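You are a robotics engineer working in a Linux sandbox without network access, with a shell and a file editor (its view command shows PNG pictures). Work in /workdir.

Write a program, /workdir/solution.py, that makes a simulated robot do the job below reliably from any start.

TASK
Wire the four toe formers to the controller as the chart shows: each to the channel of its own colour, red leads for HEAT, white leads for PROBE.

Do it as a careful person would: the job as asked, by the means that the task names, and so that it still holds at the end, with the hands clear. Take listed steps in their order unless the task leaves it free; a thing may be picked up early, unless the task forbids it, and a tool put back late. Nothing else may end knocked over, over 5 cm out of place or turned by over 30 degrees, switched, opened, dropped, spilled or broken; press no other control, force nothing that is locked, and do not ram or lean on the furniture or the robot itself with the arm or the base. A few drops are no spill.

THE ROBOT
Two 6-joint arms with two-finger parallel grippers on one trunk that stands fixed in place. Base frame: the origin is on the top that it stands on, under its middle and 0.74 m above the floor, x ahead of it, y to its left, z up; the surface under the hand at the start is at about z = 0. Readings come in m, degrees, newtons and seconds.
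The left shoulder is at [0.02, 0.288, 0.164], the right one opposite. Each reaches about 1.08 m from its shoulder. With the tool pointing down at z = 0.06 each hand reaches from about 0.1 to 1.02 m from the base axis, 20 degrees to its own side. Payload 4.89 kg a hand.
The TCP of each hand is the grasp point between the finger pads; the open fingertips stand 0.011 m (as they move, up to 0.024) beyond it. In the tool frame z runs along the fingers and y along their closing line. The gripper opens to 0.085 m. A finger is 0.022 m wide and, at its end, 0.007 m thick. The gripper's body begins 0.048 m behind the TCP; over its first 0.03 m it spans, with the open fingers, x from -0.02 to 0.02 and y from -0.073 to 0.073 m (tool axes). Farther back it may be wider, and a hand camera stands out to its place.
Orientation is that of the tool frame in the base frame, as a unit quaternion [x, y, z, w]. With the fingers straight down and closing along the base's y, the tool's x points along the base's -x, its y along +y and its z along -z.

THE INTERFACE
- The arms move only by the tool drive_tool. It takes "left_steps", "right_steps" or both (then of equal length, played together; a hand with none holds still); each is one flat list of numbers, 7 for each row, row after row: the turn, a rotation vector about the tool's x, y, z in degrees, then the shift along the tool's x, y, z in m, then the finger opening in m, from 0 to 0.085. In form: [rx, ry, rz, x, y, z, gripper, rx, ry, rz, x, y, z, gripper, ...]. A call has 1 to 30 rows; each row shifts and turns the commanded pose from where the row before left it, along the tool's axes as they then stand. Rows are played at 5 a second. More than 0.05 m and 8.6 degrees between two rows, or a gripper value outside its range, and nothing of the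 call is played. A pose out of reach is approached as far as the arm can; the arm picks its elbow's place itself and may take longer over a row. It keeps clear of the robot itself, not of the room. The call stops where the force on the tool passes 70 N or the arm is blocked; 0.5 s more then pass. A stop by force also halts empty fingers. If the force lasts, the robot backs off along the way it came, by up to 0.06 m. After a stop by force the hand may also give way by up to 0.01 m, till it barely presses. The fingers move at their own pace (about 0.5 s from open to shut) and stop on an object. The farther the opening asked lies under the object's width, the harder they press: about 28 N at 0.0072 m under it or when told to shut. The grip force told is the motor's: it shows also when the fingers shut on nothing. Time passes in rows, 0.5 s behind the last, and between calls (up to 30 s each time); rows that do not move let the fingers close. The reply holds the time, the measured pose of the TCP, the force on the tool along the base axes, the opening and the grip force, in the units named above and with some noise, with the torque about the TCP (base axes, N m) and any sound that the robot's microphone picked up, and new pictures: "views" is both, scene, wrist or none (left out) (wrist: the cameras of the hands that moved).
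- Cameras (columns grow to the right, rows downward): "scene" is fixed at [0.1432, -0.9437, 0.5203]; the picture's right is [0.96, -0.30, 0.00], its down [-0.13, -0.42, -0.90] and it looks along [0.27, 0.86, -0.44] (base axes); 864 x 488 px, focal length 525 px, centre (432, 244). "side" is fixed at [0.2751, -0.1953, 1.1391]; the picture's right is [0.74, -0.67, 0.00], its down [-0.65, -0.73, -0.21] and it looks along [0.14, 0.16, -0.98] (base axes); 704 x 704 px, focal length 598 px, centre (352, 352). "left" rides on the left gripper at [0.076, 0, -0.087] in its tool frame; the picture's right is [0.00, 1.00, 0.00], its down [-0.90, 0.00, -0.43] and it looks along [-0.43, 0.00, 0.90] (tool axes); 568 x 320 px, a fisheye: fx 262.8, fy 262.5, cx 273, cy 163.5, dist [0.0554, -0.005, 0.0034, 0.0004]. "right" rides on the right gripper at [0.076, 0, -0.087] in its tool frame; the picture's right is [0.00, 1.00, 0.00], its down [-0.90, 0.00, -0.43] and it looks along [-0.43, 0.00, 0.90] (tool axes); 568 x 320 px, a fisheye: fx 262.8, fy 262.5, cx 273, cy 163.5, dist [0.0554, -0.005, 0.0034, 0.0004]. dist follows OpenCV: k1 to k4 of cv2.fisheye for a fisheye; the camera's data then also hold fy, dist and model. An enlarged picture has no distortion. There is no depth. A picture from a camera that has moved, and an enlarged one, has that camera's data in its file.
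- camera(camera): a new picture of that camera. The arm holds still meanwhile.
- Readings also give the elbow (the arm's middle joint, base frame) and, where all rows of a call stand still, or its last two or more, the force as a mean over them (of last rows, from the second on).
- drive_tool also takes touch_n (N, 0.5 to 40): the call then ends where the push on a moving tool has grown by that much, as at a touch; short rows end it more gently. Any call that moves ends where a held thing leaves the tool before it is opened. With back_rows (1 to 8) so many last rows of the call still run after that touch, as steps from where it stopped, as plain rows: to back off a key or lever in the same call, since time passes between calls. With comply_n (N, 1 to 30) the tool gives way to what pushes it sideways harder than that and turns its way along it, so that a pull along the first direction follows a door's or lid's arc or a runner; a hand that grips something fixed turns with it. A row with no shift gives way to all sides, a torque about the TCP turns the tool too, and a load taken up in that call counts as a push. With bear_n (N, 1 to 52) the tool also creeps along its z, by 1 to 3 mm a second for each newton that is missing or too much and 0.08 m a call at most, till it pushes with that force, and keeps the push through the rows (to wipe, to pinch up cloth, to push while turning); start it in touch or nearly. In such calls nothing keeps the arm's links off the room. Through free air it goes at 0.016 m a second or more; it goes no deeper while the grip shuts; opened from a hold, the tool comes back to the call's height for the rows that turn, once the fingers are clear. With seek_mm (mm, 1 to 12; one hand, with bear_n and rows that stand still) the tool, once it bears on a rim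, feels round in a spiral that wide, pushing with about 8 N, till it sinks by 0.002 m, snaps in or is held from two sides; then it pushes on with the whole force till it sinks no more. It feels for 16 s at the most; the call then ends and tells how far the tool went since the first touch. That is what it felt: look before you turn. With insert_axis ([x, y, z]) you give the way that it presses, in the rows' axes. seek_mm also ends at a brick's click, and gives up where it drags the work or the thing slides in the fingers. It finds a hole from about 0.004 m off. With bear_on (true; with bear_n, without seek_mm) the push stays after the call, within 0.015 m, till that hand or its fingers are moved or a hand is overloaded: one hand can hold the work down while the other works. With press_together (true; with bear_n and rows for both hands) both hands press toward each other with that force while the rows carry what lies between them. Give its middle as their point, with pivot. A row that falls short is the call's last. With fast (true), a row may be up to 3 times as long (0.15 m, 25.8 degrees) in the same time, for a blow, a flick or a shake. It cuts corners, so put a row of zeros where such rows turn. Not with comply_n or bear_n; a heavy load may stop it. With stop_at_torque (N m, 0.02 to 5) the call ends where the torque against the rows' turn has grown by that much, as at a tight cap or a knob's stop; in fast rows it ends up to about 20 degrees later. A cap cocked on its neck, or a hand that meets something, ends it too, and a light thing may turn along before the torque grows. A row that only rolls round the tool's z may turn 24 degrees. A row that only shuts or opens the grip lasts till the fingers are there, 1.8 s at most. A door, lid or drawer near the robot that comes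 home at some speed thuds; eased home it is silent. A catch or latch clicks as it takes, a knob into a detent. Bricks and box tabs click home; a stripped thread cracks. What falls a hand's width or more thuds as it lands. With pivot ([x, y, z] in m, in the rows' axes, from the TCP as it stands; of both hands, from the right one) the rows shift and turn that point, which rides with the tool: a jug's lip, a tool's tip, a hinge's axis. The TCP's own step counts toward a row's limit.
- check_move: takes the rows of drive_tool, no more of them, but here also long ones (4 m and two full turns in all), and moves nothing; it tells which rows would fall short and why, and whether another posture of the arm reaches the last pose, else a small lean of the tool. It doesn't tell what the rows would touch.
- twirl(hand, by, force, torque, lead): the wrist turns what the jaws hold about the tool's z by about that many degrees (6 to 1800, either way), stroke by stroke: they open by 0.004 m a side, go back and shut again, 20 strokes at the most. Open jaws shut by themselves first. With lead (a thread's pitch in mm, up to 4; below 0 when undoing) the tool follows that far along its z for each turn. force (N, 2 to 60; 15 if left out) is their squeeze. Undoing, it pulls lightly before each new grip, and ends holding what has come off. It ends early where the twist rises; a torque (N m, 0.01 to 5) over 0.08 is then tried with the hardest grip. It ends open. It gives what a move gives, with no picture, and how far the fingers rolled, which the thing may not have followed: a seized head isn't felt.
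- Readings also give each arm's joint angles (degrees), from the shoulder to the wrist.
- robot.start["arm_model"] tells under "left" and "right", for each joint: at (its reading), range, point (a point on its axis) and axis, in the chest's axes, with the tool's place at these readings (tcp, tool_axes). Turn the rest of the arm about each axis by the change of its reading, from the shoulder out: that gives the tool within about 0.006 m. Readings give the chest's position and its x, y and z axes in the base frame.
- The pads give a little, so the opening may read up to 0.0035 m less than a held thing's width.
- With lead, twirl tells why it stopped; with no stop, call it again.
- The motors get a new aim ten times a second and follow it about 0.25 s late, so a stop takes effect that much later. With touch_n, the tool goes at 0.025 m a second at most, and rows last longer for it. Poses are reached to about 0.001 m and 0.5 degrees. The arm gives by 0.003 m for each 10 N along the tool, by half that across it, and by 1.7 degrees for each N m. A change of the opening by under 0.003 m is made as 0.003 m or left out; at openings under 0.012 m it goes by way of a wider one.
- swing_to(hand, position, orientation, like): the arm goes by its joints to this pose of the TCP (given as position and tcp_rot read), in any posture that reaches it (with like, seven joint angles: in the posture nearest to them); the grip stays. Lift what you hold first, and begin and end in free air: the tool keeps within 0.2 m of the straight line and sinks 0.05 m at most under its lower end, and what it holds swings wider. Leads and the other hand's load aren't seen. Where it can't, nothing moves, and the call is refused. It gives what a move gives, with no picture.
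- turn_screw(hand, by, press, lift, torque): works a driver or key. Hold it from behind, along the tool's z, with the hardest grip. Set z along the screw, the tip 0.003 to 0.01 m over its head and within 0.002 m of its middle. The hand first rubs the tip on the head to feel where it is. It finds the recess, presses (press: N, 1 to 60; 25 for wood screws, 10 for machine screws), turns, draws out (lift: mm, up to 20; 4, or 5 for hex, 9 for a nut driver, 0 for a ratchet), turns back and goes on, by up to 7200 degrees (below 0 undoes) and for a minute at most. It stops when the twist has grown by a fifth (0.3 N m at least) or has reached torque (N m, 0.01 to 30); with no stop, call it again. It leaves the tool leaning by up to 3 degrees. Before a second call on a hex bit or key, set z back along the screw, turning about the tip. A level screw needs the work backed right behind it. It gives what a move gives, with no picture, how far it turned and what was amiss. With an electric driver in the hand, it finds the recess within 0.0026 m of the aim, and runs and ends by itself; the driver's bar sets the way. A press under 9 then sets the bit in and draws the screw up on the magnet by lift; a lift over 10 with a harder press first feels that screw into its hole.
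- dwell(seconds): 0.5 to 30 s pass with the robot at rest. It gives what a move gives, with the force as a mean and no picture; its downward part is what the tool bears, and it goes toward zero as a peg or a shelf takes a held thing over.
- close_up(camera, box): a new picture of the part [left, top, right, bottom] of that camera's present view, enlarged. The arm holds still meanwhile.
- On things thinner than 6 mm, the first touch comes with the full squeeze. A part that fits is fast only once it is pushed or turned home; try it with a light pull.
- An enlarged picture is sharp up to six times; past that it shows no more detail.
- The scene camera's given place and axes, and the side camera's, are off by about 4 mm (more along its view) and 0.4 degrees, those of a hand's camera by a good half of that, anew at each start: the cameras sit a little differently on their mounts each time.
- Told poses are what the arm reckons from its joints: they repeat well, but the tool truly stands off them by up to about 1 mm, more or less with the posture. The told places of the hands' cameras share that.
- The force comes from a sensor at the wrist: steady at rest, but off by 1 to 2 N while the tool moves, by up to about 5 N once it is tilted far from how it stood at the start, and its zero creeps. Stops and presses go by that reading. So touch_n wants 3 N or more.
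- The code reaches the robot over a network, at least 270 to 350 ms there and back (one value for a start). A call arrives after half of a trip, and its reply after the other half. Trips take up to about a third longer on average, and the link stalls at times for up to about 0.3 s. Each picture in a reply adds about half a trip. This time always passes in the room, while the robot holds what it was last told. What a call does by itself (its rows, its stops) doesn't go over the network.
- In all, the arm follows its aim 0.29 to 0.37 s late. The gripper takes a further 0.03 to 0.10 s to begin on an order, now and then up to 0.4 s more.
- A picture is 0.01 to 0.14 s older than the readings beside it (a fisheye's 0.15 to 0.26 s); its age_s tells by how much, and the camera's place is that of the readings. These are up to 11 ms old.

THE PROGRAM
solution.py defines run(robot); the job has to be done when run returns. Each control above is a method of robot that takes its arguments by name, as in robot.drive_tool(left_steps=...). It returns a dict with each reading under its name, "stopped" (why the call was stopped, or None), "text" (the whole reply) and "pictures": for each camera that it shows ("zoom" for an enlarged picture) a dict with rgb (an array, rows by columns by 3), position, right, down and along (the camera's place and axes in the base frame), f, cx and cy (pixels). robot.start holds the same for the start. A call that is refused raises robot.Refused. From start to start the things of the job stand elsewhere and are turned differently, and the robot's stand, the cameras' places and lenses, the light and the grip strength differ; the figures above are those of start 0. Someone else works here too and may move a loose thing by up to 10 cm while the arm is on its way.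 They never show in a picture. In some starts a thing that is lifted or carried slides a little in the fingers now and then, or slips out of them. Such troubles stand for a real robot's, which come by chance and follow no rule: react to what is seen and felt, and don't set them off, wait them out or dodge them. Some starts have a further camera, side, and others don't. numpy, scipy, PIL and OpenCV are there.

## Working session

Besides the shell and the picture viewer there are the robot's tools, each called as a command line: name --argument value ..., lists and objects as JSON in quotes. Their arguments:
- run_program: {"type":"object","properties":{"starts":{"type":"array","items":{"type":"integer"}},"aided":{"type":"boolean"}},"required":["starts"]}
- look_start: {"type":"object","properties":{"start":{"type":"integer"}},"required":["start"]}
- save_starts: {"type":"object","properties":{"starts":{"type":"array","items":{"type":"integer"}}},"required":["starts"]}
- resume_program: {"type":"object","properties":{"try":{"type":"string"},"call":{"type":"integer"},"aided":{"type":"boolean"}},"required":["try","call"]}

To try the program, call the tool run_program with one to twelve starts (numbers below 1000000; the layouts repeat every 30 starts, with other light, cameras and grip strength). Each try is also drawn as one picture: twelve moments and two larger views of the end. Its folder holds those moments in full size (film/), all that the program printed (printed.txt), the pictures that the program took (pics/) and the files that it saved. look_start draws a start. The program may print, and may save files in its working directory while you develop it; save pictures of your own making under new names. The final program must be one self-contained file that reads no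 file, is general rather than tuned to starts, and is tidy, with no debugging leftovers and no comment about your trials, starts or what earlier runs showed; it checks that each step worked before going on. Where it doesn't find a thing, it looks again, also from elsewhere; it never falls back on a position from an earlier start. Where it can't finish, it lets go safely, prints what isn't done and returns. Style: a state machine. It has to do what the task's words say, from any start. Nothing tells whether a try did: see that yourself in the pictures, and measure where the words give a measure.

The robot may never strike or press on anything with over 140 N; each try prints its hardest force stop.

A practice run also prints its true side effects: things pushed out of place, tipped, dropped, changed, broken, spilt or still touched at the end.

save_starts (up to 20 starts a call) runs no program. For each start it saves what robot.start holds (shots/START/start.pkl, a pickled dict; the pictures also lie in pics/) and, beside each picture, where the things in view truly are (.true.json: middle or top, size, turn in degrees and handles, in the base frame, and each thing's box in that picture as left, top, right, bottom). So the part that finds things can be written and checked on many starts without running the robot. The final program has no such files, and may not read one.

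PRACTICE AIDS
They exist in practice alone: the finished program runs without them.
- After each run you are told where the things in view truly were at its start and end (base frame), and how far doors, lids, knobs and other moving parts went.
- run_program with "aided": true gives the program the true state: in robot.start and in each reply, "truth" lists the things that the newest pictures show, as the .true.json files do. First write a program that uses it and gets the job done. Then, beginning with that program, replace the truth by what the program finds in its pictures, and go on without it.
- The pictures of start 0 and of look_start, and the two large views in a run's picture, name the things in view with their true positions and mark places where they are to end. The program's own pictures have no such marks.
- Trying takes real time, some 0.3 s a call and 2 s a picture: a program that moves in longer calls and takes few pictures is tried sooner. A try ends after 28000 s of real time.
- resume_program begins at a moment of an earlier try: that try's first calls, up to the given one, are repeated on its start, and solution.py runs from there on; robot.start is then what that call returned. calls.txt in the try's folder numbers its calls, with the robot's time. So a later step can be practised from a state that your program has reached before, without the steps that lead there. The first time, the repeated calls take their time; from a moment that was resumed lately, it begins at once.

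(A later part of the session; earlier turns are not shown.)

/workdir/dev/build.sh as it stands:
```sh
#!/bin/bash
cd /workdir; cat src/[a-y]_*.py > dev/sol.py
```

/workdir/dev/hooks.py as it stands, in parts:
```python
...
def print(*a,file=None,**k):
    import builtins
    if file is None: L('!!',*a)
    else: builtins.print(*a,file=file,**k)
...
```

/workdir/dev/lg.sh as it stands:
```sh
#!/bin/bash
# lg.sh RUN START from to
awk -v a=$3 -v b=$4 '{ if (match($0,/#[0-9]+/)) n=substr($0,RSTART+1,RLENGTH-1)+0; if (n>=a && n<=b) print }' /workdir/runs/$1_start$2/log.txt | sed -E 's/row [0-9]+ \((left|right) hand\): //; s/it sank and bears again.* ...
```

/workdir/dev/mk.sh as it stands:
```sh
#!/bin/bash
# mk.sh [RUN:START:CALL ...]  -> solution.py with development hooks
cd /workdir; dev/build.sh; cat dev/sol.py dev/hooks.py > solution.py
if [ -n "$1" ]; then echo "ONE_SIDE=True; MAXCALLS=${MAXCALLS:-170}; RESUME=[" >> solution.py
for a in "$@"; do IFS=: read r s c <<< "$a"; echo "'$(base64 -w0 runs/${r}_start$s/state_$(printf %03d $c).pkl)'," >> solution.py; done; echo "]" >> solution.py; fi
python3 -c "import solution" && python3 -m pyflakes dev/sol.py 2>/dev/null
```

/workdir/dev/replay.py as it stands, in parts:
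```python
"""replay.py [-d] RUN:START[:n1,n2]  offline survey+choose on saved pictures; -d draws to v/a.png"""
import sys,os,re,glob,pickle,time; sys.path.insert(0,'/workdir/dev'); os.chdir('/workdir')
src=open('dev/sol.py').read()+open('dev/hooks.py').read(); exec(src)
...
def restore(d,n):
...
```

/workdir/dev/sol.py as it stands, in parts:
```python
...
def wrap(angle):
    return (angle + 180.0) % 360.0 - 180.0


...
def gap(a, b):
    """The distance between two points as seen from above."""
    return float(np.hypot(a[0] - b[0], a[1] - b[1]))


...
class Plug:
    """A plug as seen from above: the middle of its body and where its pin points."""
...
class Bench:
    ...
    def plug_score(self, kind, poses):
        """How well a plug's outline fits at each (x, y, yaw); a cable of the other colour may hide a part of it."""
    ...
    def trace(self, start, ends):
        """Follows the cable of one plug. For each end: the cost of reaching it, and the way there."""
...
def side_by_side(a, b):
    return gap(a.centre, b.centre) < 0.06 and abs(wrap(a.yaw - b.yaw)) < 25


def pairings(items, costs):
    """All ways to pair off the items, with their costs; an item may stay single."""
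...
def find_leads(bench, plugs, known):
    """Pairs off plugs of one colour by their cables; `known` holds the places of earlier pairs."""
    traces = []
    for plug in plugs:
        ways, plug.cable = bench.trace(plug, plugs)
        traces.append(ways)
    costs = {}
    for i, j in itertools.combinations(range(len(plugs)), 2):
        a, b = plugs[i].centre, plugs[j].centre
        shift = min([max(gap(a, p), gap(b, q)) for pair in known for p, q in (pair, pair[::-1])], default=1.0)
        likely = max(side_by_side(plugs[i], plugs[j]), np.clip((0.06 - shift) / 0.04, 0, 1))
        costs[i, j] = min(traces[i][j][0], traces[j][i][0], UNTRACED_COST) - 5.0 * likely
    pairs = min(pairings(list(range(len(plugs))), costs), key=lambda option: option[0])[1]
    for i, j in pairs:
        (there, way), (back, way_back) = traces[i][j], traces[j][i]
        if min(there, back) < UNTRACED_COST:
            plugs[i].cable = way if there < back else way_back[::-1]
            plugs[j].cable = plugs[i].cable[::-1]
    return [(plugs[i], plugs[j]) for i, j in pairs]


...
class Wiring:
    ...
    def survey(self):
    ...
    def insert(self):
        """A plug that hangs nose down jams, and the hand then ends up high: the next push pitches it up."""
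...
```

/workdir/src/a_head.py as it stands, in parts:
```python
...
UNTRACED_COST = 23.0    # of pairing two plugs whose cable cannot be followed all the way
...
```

View /workdir/v/a.png

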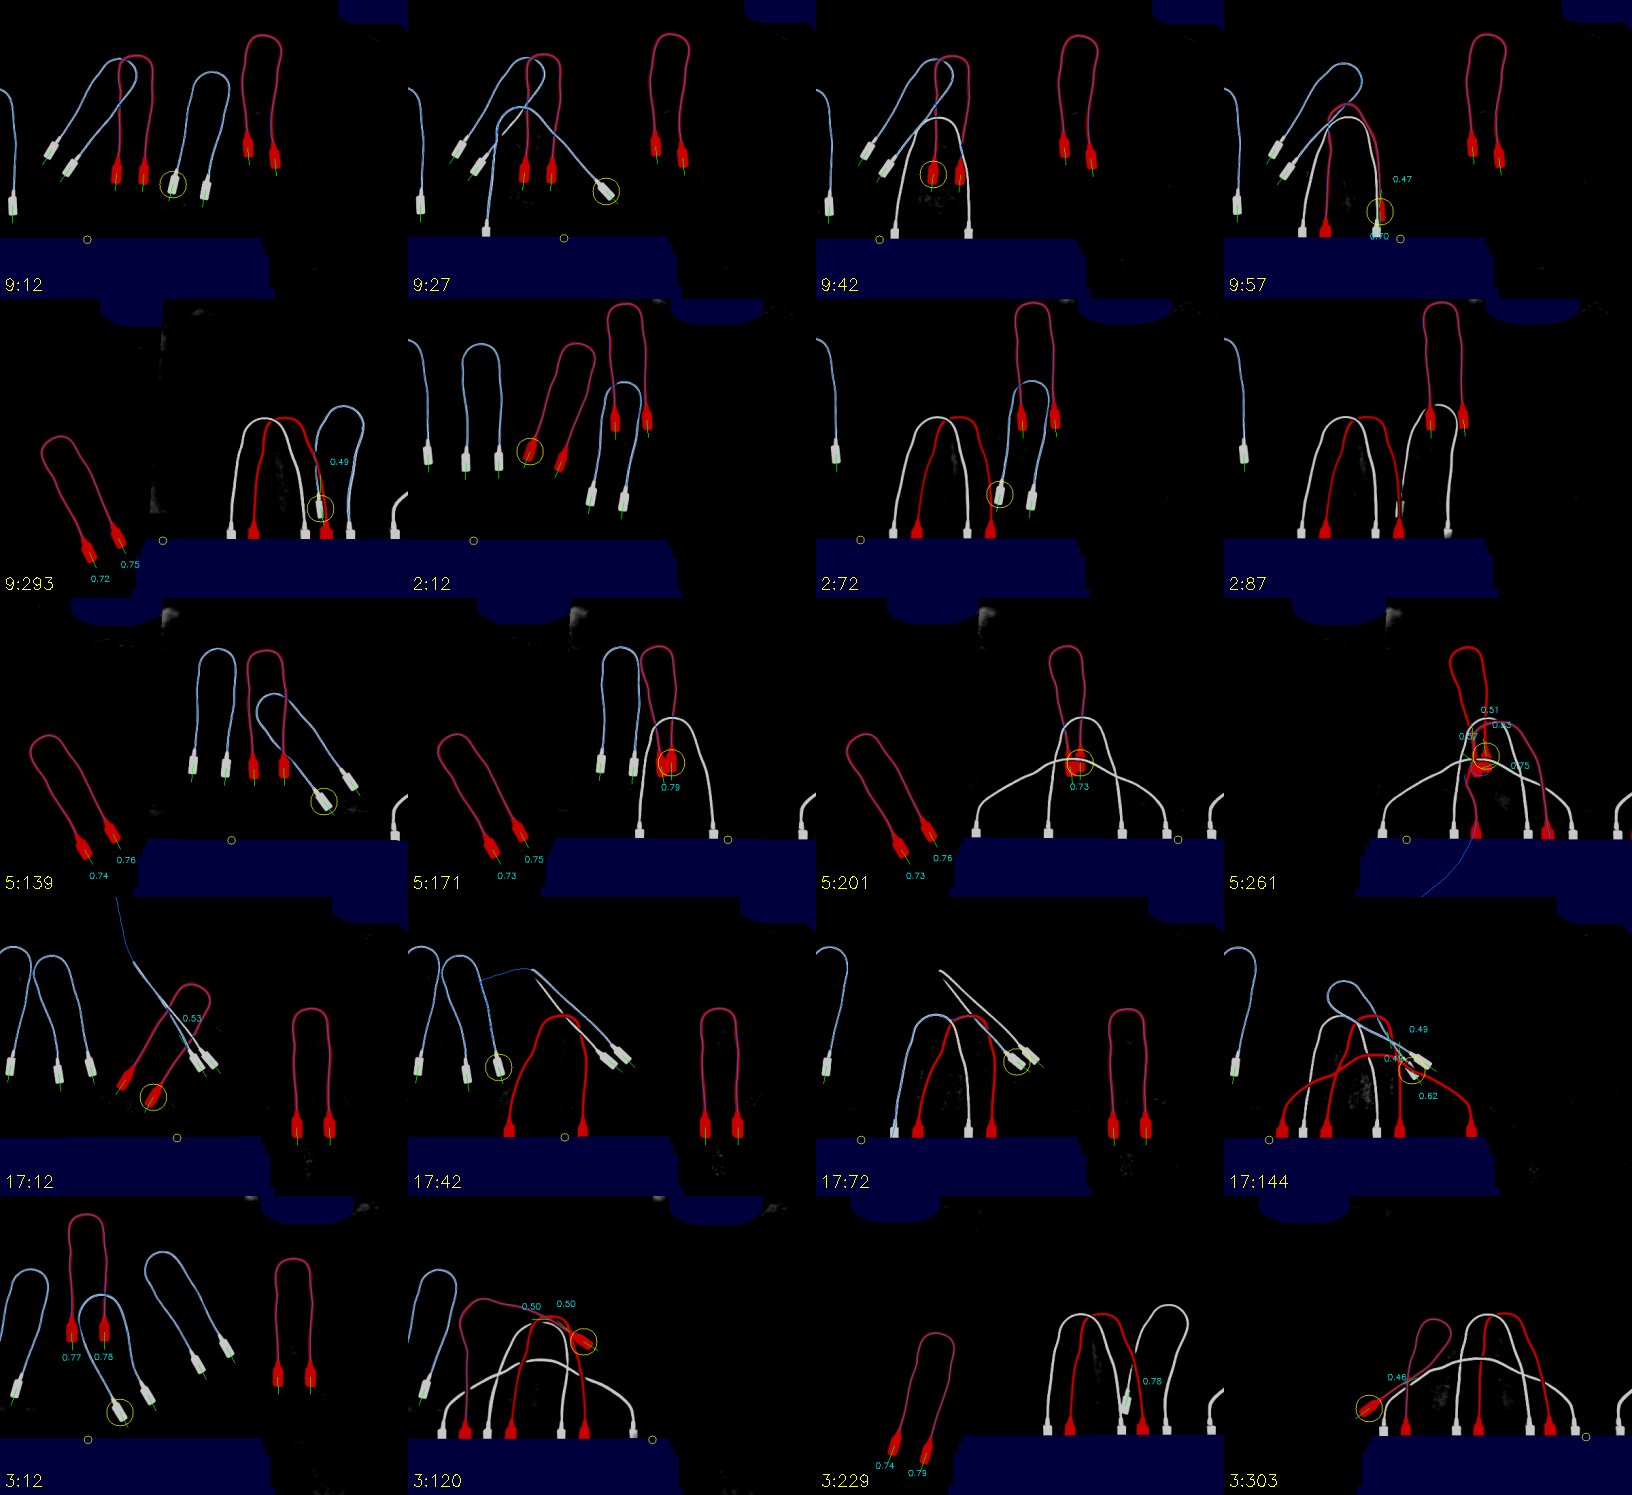

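```bash
cd /workdir; cat > dev/ed.py <<'EOF'
def sub(path, old, new, count=1):
    s=open(path).read(); assert s.count(old)>=1, (path, old[:60]); open(path,'w').write(s.replace(old,new,count))
def between(path, a, b, new):
    s=open(path).read(); i=s.index(a); j=s.index(b,i) if b else len(s); open(path,'w').write(s[:i]+new+s[j:])
H,G,C,D,B,A,J=['/workdir/src/'+n+'.py' for n in('a_head','b_geom','c_calib','d_panel','e_bench','f_arm','g_job')]; K='/workdir/dev/hooks.py'
EOF
python3 - <<'EOF'
import sys; sys.path.insert(0,'/workdir/dev')
from ed import *
sub(B,"""        costs[i, j] = min(traces[i][j][0], traces[j][i][0], UNTRACED_COST) - 5.0 * likely
""","""        doubt = sum(max(0.0, 0.68 - plugs[k].score) for k in (i, j))
        costs[i, j] = min(traces[i][j][0], traces[j][i][0], UNTRACED_COST) - 5.0 * likely + 40.0 * doubt
""")
EOF
dev/build.sh; python3 - <<'EOF'
import sys; sys.path.insert(0,'/workdir/dev')
from replay import *
from builtins import print
W=restore('runs/010_start3',229); W.survey()
for p in W.loose: print(p.kind,p.centre*1e3,round(p.yaw),round(p.score,2))
a=list(W.anchors.values()); print(a[0].centre*1e3)
wp=[p for p in W.loose if p.kind=='white']
for s,e in ((a[0],wp),(wp[0],a)):
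    b,o=W.bench.trace(s,e); print([(round(c,1),len(w)*4) for c,w in b])
W=restore('runs/010_start5',261); W.survey(); print(len(W.leads))
EOF
```

```text
red [ 494.4 -366.6    7. ] -18 0.79
red [ 483.7 -413.6    7. ] -19 0.74
white [426.  -74.7   7. ] 162 0.78
white [375.2 111.2   7. ] -11 0.48
[464.9 -13.3   7. ]
[(39.5, 368), (522.5, 148)]
[(44.9, 112)]
0
```

```bash
cd /workdir; python3 - <<'EOF'
import sys; sys.path.insert(0,'/workdir/dev')
from ed import *
between(B,'def find_leads',None,'''def find_leads(bench, plugs, known):
    """Pairs off plugs of one colour by their cables; `known` holds the places of earlier pairs."""
    ends = list(enumerate(plugs))
    for i, plug in enumerate(plugs):
        twin = Plug(plug.kind, plug.centre, wrap(plug.yaw + 180.0))
        if bench.plug_score(plug.kind, np.array([[*plug.centre[:2], twin.yaw]]))[0] > plug.score - 0.18:
            ends.append((i, twin))      # which end holds the cable is in doubt
    ways = {}
    for i, start in ends:
        found, start.cable = bench.trace(start, [end for _, end in ends])
        for (j, end), (cost, way) in zip(ends, found):
            if cost < ways.get((i, j), [UNTRACED_COST])[0]:
                ways[i, j], ways[j, i] = (cost, start.yaw, way), (cost, end.yaw, way[::-1])
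    costs = {}
    for (i, a), (j, b) in itertools.combinations(enumerate(plugs), 2):
        shift = min([max(gap(a.centre, p), gap(b.centre, q)) for pair in known for p, q in (pair, pair[::-1])], default=1.0)
        likely = max(side_by_side(a, b), np.clip((0.06 - shift) / 0.04, 0, 1))
        doubt = max(0.0, 0.68 - a.score) + max(0.0, 0.68 - b.score)
        costs[i, j] = ways.get((i, j), [UNTRACED_COST])[0] - 5.0 * likely + 40.0 * doubt
    pairs = min(pairings(list(range(len(plugs))), costs), key=lambda option: option[0])[1]
    for i, j in pairs + [pair[::-1] for pair in pairs]:
        if (i, j) in ways:
            _, plugs[i].yaw, plugs[i].cable = ways[i, j]
    return [(plugs[i], plugs[j]) for i, j in pairs]
''')
EOF
dev/build.sh; python3 dev/replay.py 010:3:229 010:2:87,90,98 010:9:57; ls runs/010_start2/state_4* runs/010_start17/state_1* runs/010_start5/state_2[0-3]*; dev/mk.sh 010:9:57 010:2:87 010:5:201 010:17:144 010:2:425 010:3:120 010:9:293 010:5:171
```

```text
3 229 0.9s 2 leads [0.74, 0.48] blue PROBE 2nd [426.  -74.7] -18 0.78 to -289
2 87 0.9s 2 leads [0.71]
2 90 1.3s 5 leads [0.73, 0.71, 0.71] green PROBE 2nd [423.1 230.8] 4 0.71 to 36
2 98 0.8s 2 leads [0.71]
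9 57 1.3s 4 leads [0.73, 0.7, 0.47] yellow HEAT 2nd [428.7 101.1] 0 0.7 to 132
runs/010_start17/state_108.pkl
runs/010_start17/state_129.pkl
runs/010_start17/state_144.pkl
runs/010_start17/state_159.pkl
runs/010_start17/state_180.pkl
runs/010_start2/state_410.pkl
runs/010_start2/state_425.pkl
runs/010_start2/state_446.pkl
runs/010_start2/state_461.pkl
runs/010_start2/state_474.pkl
runs/010_start2/state_492.pkl
runs/010_start5/state_201.pkl
runs/010_start5/state_218.pkl
runs/010_start5/state_233.pkl
```

resume_program --try "010_start9" --call 57

```text
start 9: the program ran to its end; ended at 321 s after 95 calls; force stops 0; side effects: none; picture: runs/012_start9/film.png
truly, at the start (base frame, m): red heater lead middle [0.239, 0.256, 0.003]; red heater plug middle [0.35, 0.275, 0.007], turned -84.0 degrees; red heater plug middle [0.333, 0.235, 0.007], turned -87.0 degrees; white probe lead middle [0.285, -0.313, 0.003]; white probe plug middle [0.391, -0.291, 0.007], turned -92.0 degrees; white probe plug middle [0.39, -0.339, 0.007], turned -92.0 degrees; red heater lead middle [0.269, 0.068, 0.003]; red heater plug middle [0.373, 0.082, 0.007], turned -93.0 degrees; red heater plug middle [0.372, 0.042, 0.007], turned -94.0 degrees; white probe lead middle [0.317, -0.138, 0.003]; white probe plug middle [0.421, -0.108, 0.007], turned -87.0 degrees; white probe plug middle [0.423, -0.156, 0.007], turned -87.0 degrees; red heater lead middle [0.382, -0.521, 0.003]; red heater plug middle [0.464, -0.454, 0.007], turned -64.0 degrees; red heater plug middle [0.485, -0.497, 0.007], turned -64.0 degrees; white probe lead middle [0.291, 0.173, 0.003]
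truly, at the end (base frame, m): red heater lead middle [0.382, 0.095, 0.024]; red heater plug middle [0.456, 0.23, 0.034], turned -90.0 degrees; red heater plug middle [0.456, -0.033, 0.034], turned -92.0 degrees; white probe lead middle [0.285, -0.313, 0.003]; white probe plug middle [0.391, -0.291, 0.007], turned -92.0 degrees; white probe plug middle [0.39, -0.339, 0.007], turned -92.0 degrees; red heater lead middle [0.355, 0.078, 0.016]; red heater plug middle [0.456, 0.13, 0.034], turned -90.0 degrees; red heater plug middle [0.455, 0.028, 0.034], turned -90.0 degrees; white probe lead middle [0.317, -0.138, 0.003]; white probe plug middle [0.421, -0.108, 0.007], turned -87.0 degrees; white probe plug middle [0.423, -0.156, 0.007], turned -87.0 degrees; red heater lead middle [0.382, -0.521, 0.003]; red heater plug middle [0.464, -0.454, 0.007], turned -64.0 degrees; red heater plug middle [0.485, -0.497, 0.007], turned -64.0 degrees; white probe lead middle [0.355, 0.045, 0.019]
```

resume_program --try "010_start2" --call 87

```text
start 2: the program ran to its end; ended at 413 s after 111 calls; force stops 0; side effects: none; picture: runs/013_start2/film.png
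truly, at the start (base frame, m): red heater lead middle [0.189, 0.294, 0.003]; red heater plug middle [0.291, 0.323, 0.007], turned -87.0 degrees; red heater plug middle [0.293, 0.276, 0.008], turned -88.0 degrees; white probe lead middle [0.226, -0.262, 0.003]; white probe plug middle [0.309, -0.193, 0.007], turned -63.0 degrees; white probe plug middle [0.331, -0.236, 0.007], turned -63.0 degrees; red heater lead middle [0.246, 0.206, 0.003]; red heater plug middle [0.352, 0.196, 0.007], turned -108.0 degrees; red heater plug middle [0.337, 0.151, 0.007], turned -108.0 degrees; white probe lead middle [0.242, -0.031, 0.003]; white probe plug middle [0.345, 0.004, 0.007], turned -84.0 degrees; white probe plug middle [0.35, -0.044, 0.007], turned -84.0 degrees; red heater lead middle [0.264, -0.339, 0.003]; red heater plug middle [0.37, -0.324, 0.007], turned -95.0 degrees; red heater plug middle [0.366, -0.372, 0.007], turned -95.0 degrees; white probe lead middle [0.304, 0.283, 0.003]
truly, at the end (base frame, m): red heater lead middle [0.381, 0.197, 0.028]; red heater plug middle [0.456, 0.33, 0.034], turned -89.0 degrees; red heater plug middle [0.456, 0.066, 0.035], turned -90.0 degrees; white probe lead middle [0.226, -0.262, 0.003]; white probe plug middle [0.309, -0.193, 0.007], turned -63.0 degrees; white probe plug middle [0.331, -0.236, 0.007], turned -63.0 degrees; red heater lead middle [0.354, 0.177, 0.017]; red heater plug middle [0.455, 0.23, 0.034], turned -89.0 degrees; red heater plug middle [0.455, 0.129, 0.034], turned -92.0 degrees; white probe lead middle [0.242, -0.031, 0.003]; white probe plug middle [0.345, 0.004, 0.007], turned -84.0 degrees; white probe plug middle [0.35, -0.044, 0.007], turned -84.0 degrees; red heater lead middle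 [0.264, -0.339, 0.003]; red heater plug middle [0.37, -0.324, 0.007], turned -95.0 degrees; red heater plug middle [0.366, -0.372, 0.007], turned -95.0 degrees; white probe lead middle [0.381, 0.168, 0.025]
```

```bash
cd /workdir; ls runs | tail -4
```

```text
011_start17
011_start3
012_start9
013_start2
```

```bash
cd /workdir; dev/lg.sh 012 9 57 100 | grep -v '^SURVEY\|^CHOOSE\|^INSPECT\|^CARRY\|^INSERT\|^RELEASE'; echo; grep -v '^   #' runs/013_start2/log.txt | grep -v '^SURVEY\|^CHOOSE\|^INSPECT\|^CARRY\|^INSERT\|^RELEASE\|^TAKE'; ls runs/012_start9 runs/013_start2 | grep '^[bc]_' | tr '\n' ' '; stat -c '%y %n' runs/012_start9/log.txt runs/013_start2/log.txt; head -3 runs/012_start9/calls.txt | cut -c1-100
```

```text
   #58 l n11  tip[368.9 170.2 394.7] F[0.4 0.3 0.1] w85.3 
  -> yellow HEAT 2nd [429.2 101.3] 0 0.74 to [468.6 131.7]
   #61 l n8  tip[504.7 100.3 226.9] F[-0.1  0.4  0.7] w25.5 
TUG #62 t127
!! yellow HEAT: the plug is hemmed in; pulling it clear
   #64 l n3  tip[460.9 102.9 226.6] F[0.8 0.5 0.3] w25.5 
   #66 l n5  tip[384.6 112.7  41.8] F[0.1 0.  0.6] w0.0 
   #67 l n10 touch tip[384.7 100.6   8.3] F[0.1 1.1 0.4] w0.0 
   #68 l n2  tip[384.7 100.7   8.2] F[-0.2  1.1  0.7] w16.1 
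   #69 l n3 touch tip[384.7 101.    1.2] F[0.  0.9 1. ] w16.1 
   #70 l n2  tip[384.6 101.    1.2] F[-0.1  0.5  0.9] w3.6 
   #71 l n21 touch tip[334.9 125.1   4.7] F[ 0.5 -0.2  0. ] w3.6 
   #72 l n2  tip[334.8 125.1   4.6] F[ 0.9 -0.1  0.5] w16.4 
   #73 l n2  tip[334.6 125.5  34.4] F[0.2 0.3 0. ] w16.4 
   #74 l n11  tip[368.6 169.6 394.4] F[0.4 0.3 0.2] w84.8 
  -> yellow HEAT 2nd [400.6 144.5] 25 0.90 to [468.6 131.7]
   #77 l n7  tip[468.7 175.9 226.2] F[0.4 0.7 0.6] w26.0 
  grasp [400.5 144.2] 26 along -4 0.026 12.0 z4.5   1.00
TAKE #79 t157
   #80 l n7  tip[396.3 141.7  23.7] F[0.7 0.7 0.2] w26.0 
   #81 l n6 touch tip[396.2 141.9   4.5] F[ 0.2 -0.1  0.5] w26.0 
   #82 l n2  tip[396.2 141.9   4.4] F[0.  0.2 0.5] w14.0 
   #83 l n13  tip[427.  131.5  31.7] F[0.6 0.2 0.1] w14.0 
   #85 l n1  tip[434.  130.4  31.1] F[ 0.4  0.4 -0.3] w14.0 
   #86 l n2 seek_ tip[451.8 130.6  31.3] F[-1.4  0.4 -0.8] w14.0 it sank and bears again, or is held from two sides [0.009, -0.0003, 0.0016] snap
   #87 l n2  tip[451.8 130.6  31.2] F[-0.1  0.1  0. ] w18.7 
   #88 l n3  tip[451.6 130.4  61.1] F[ 0.6  0.3 -0.2] w19.2 
   #89 l n10  tip[366.6 170.4 394.2] F[ 0.5  0.3 -0.1] w85.3 
  -> green HEAT 1st [333.9 237.5] 4 0.94 to [468.  -34.7]
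   #92 l n7  tip[408.3 242.5 226.7] F[0.4 0.  0.4] w25.5 
  grasp [333.9 236.3] 4 along -4 0.026 12.0 z4.5   1.00
TAKE #94 t188
   #95 l n7  tip[329.3 235.9  23.8] F[0.3 0.1 0.4] w25.5 
   #96 l n6 touch tip[330.5 236.    4.2] F[0.2 0.2 0.6] w25.5 
   #97 l n2  tip[330.5 236.    4.2] F[0.2 0.1 0.5] w14.0 
   #98 l n22  tip[428.  -34.5  32.6] F[0.7 0.4 0.4] w14.0 
   #100 l n1  tip[434.4 -33.5  30.7] F[0.3 0.1 0.1] w14.0 

  -> green PROBE 2nd [426.1 226.9] -7 0.75 to [468.7  36.2]
TUG #98 t194
!! green PROBE: the plug is hemmed in; pulling it clear
  -> green PROBE 2nd [383.8 243.7] -1 0.98 to [468.7  36.2]
  grasp [383.  244.9] -1 along -4 0.022 12.0 z4.5 entry [-4. 18.] 0.99
  -> green HEAT 1st [290.4 347.1] 53 0.91 to [468.9 328. ]
  grasp [290.3 348.4] 52 along -4 0.026 -12.0 z4.5   1.00
PUT_DOWN #137 t266
  -> green HEAT 1st [367.5 193.2] 11 0.71 to [468.5  66.4]
  -> green HEAT 1st [359.6 317. ] 22 0.93 to [468.9 328. ]
  grasp [359.6 317.9] 21 along -4 0.026 12.0 z4.5   1.00
  -> green HEAT 2nd [369.3 192.8] -9 0.78 to [468.5  66.4]
TUG #163 t315
!! green HEAT: the plug is hemmed in; pulling it clear
  -> green HEAT 2nd [402.1 167.7] -25 0.87 to [468.5  66.4]
  grasp [402.2 168.9] -26 along -4 0.026 12.0 z4.5   1.00
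VERIFY #194 t406
END filled 8 t413 cpu 11
b_060.png b_076.png b_091.png b_106.png b_121.png b_136.png b_148v.png c_060.png c_076.png c_091.png c_106.png c_121.png c_136.png b_090.png b_093.png b_096.png b_112.png b_129.png b_144.png b_146.png b_161.png b_176.png b_194v.png c_096.png c_112.png c_129.png c_144.png c_146.png c_161.png c_176.png 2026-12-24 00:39:30.757427892 +0000 runs/012_start9/log.txt
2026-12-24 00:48:13.591950689 +0000 runs/013_start2/log.txt
1 2.7 s drive_tool
2 3.1 s close_up
3 6.9 s drive_tool
```

```bash
cd /workdir; python3 dev/sh.py -s 300 -c 5 013:2:b112,b129,b144,c144,b161,c161,b176,b194; dev/lg.sh 013 2 163 173
```

```text
TUG #163 t315
!! green HEAT: the plug is hemmed in; pulling it clear
   #165 l n5  tip[394.  168.2 227.5] F[0.5 0.5 0.2] w25.9 
   #167 l n5  tip[334.5 219.7  41.6] F[0.2 0.  0.4] w0.0 
   #168 l n11 touch tip[327.6 203.2   8.2] F[0.7 0.7 0.2] w0.0 
   #169 l n2  tip[327.6 203.2   8.2] F[0.7 0.7 0. ] w15.8 
   #170 l n3 touch tip[327.4 203.2   0.9] F[0.4 0.4 0.4] w15.8 
   #171 l n2  tip[327.4 203.1   0.9] F[0.4 0.1 0.6] w0.0 
   #172 l n2  tip[327.4 203.2   0.9] F[0.2 0.3 0.5] w15.8 
   #173 l n3  tip[327.2 203.5  30.8] F[0.3 0.3 0.2] w15.8 
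SURVEY #173 t333
```

View /workdir/v/a.png

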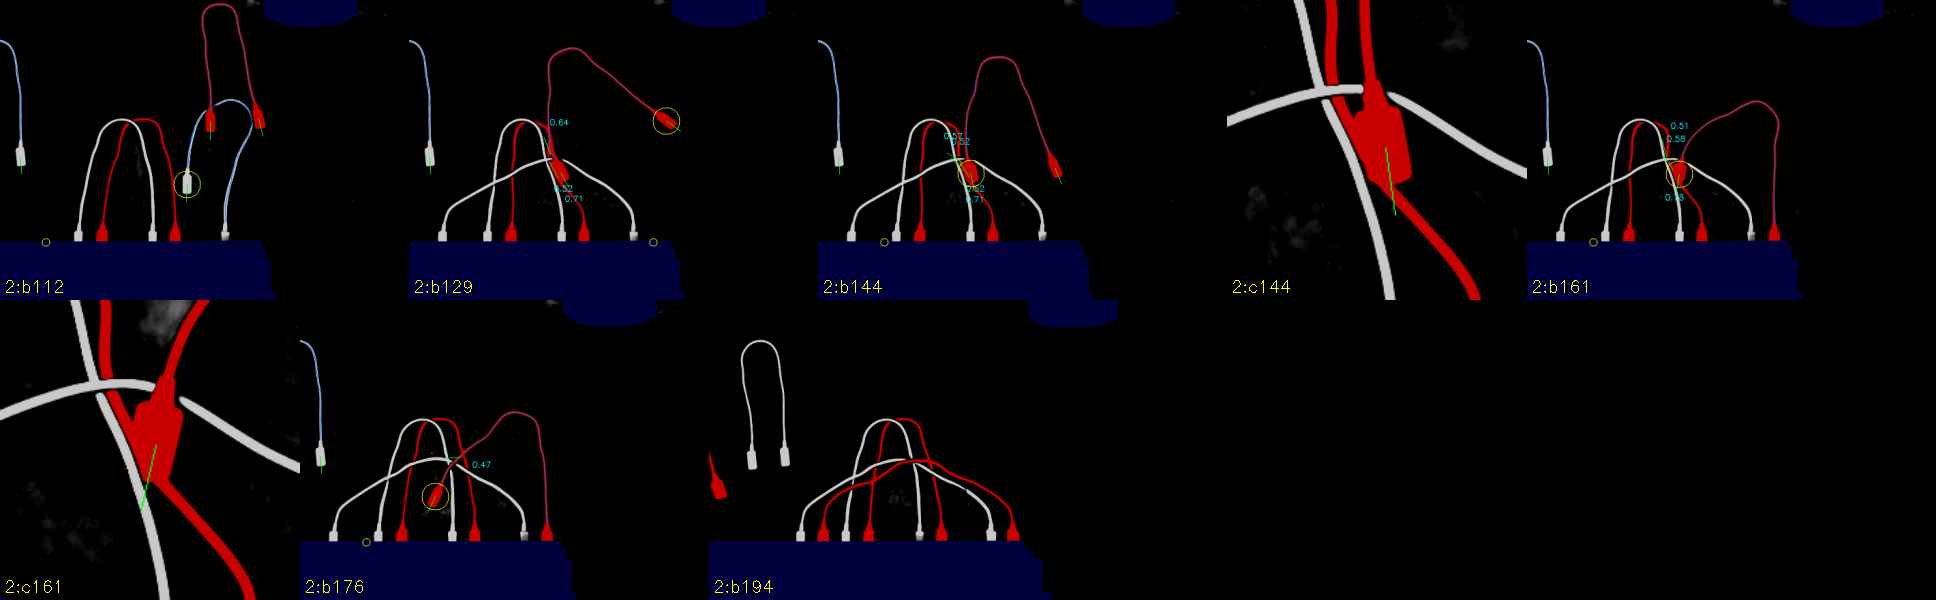

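```bash
cd /workdir; dev/mk.sh
```

```text
(no output)
```

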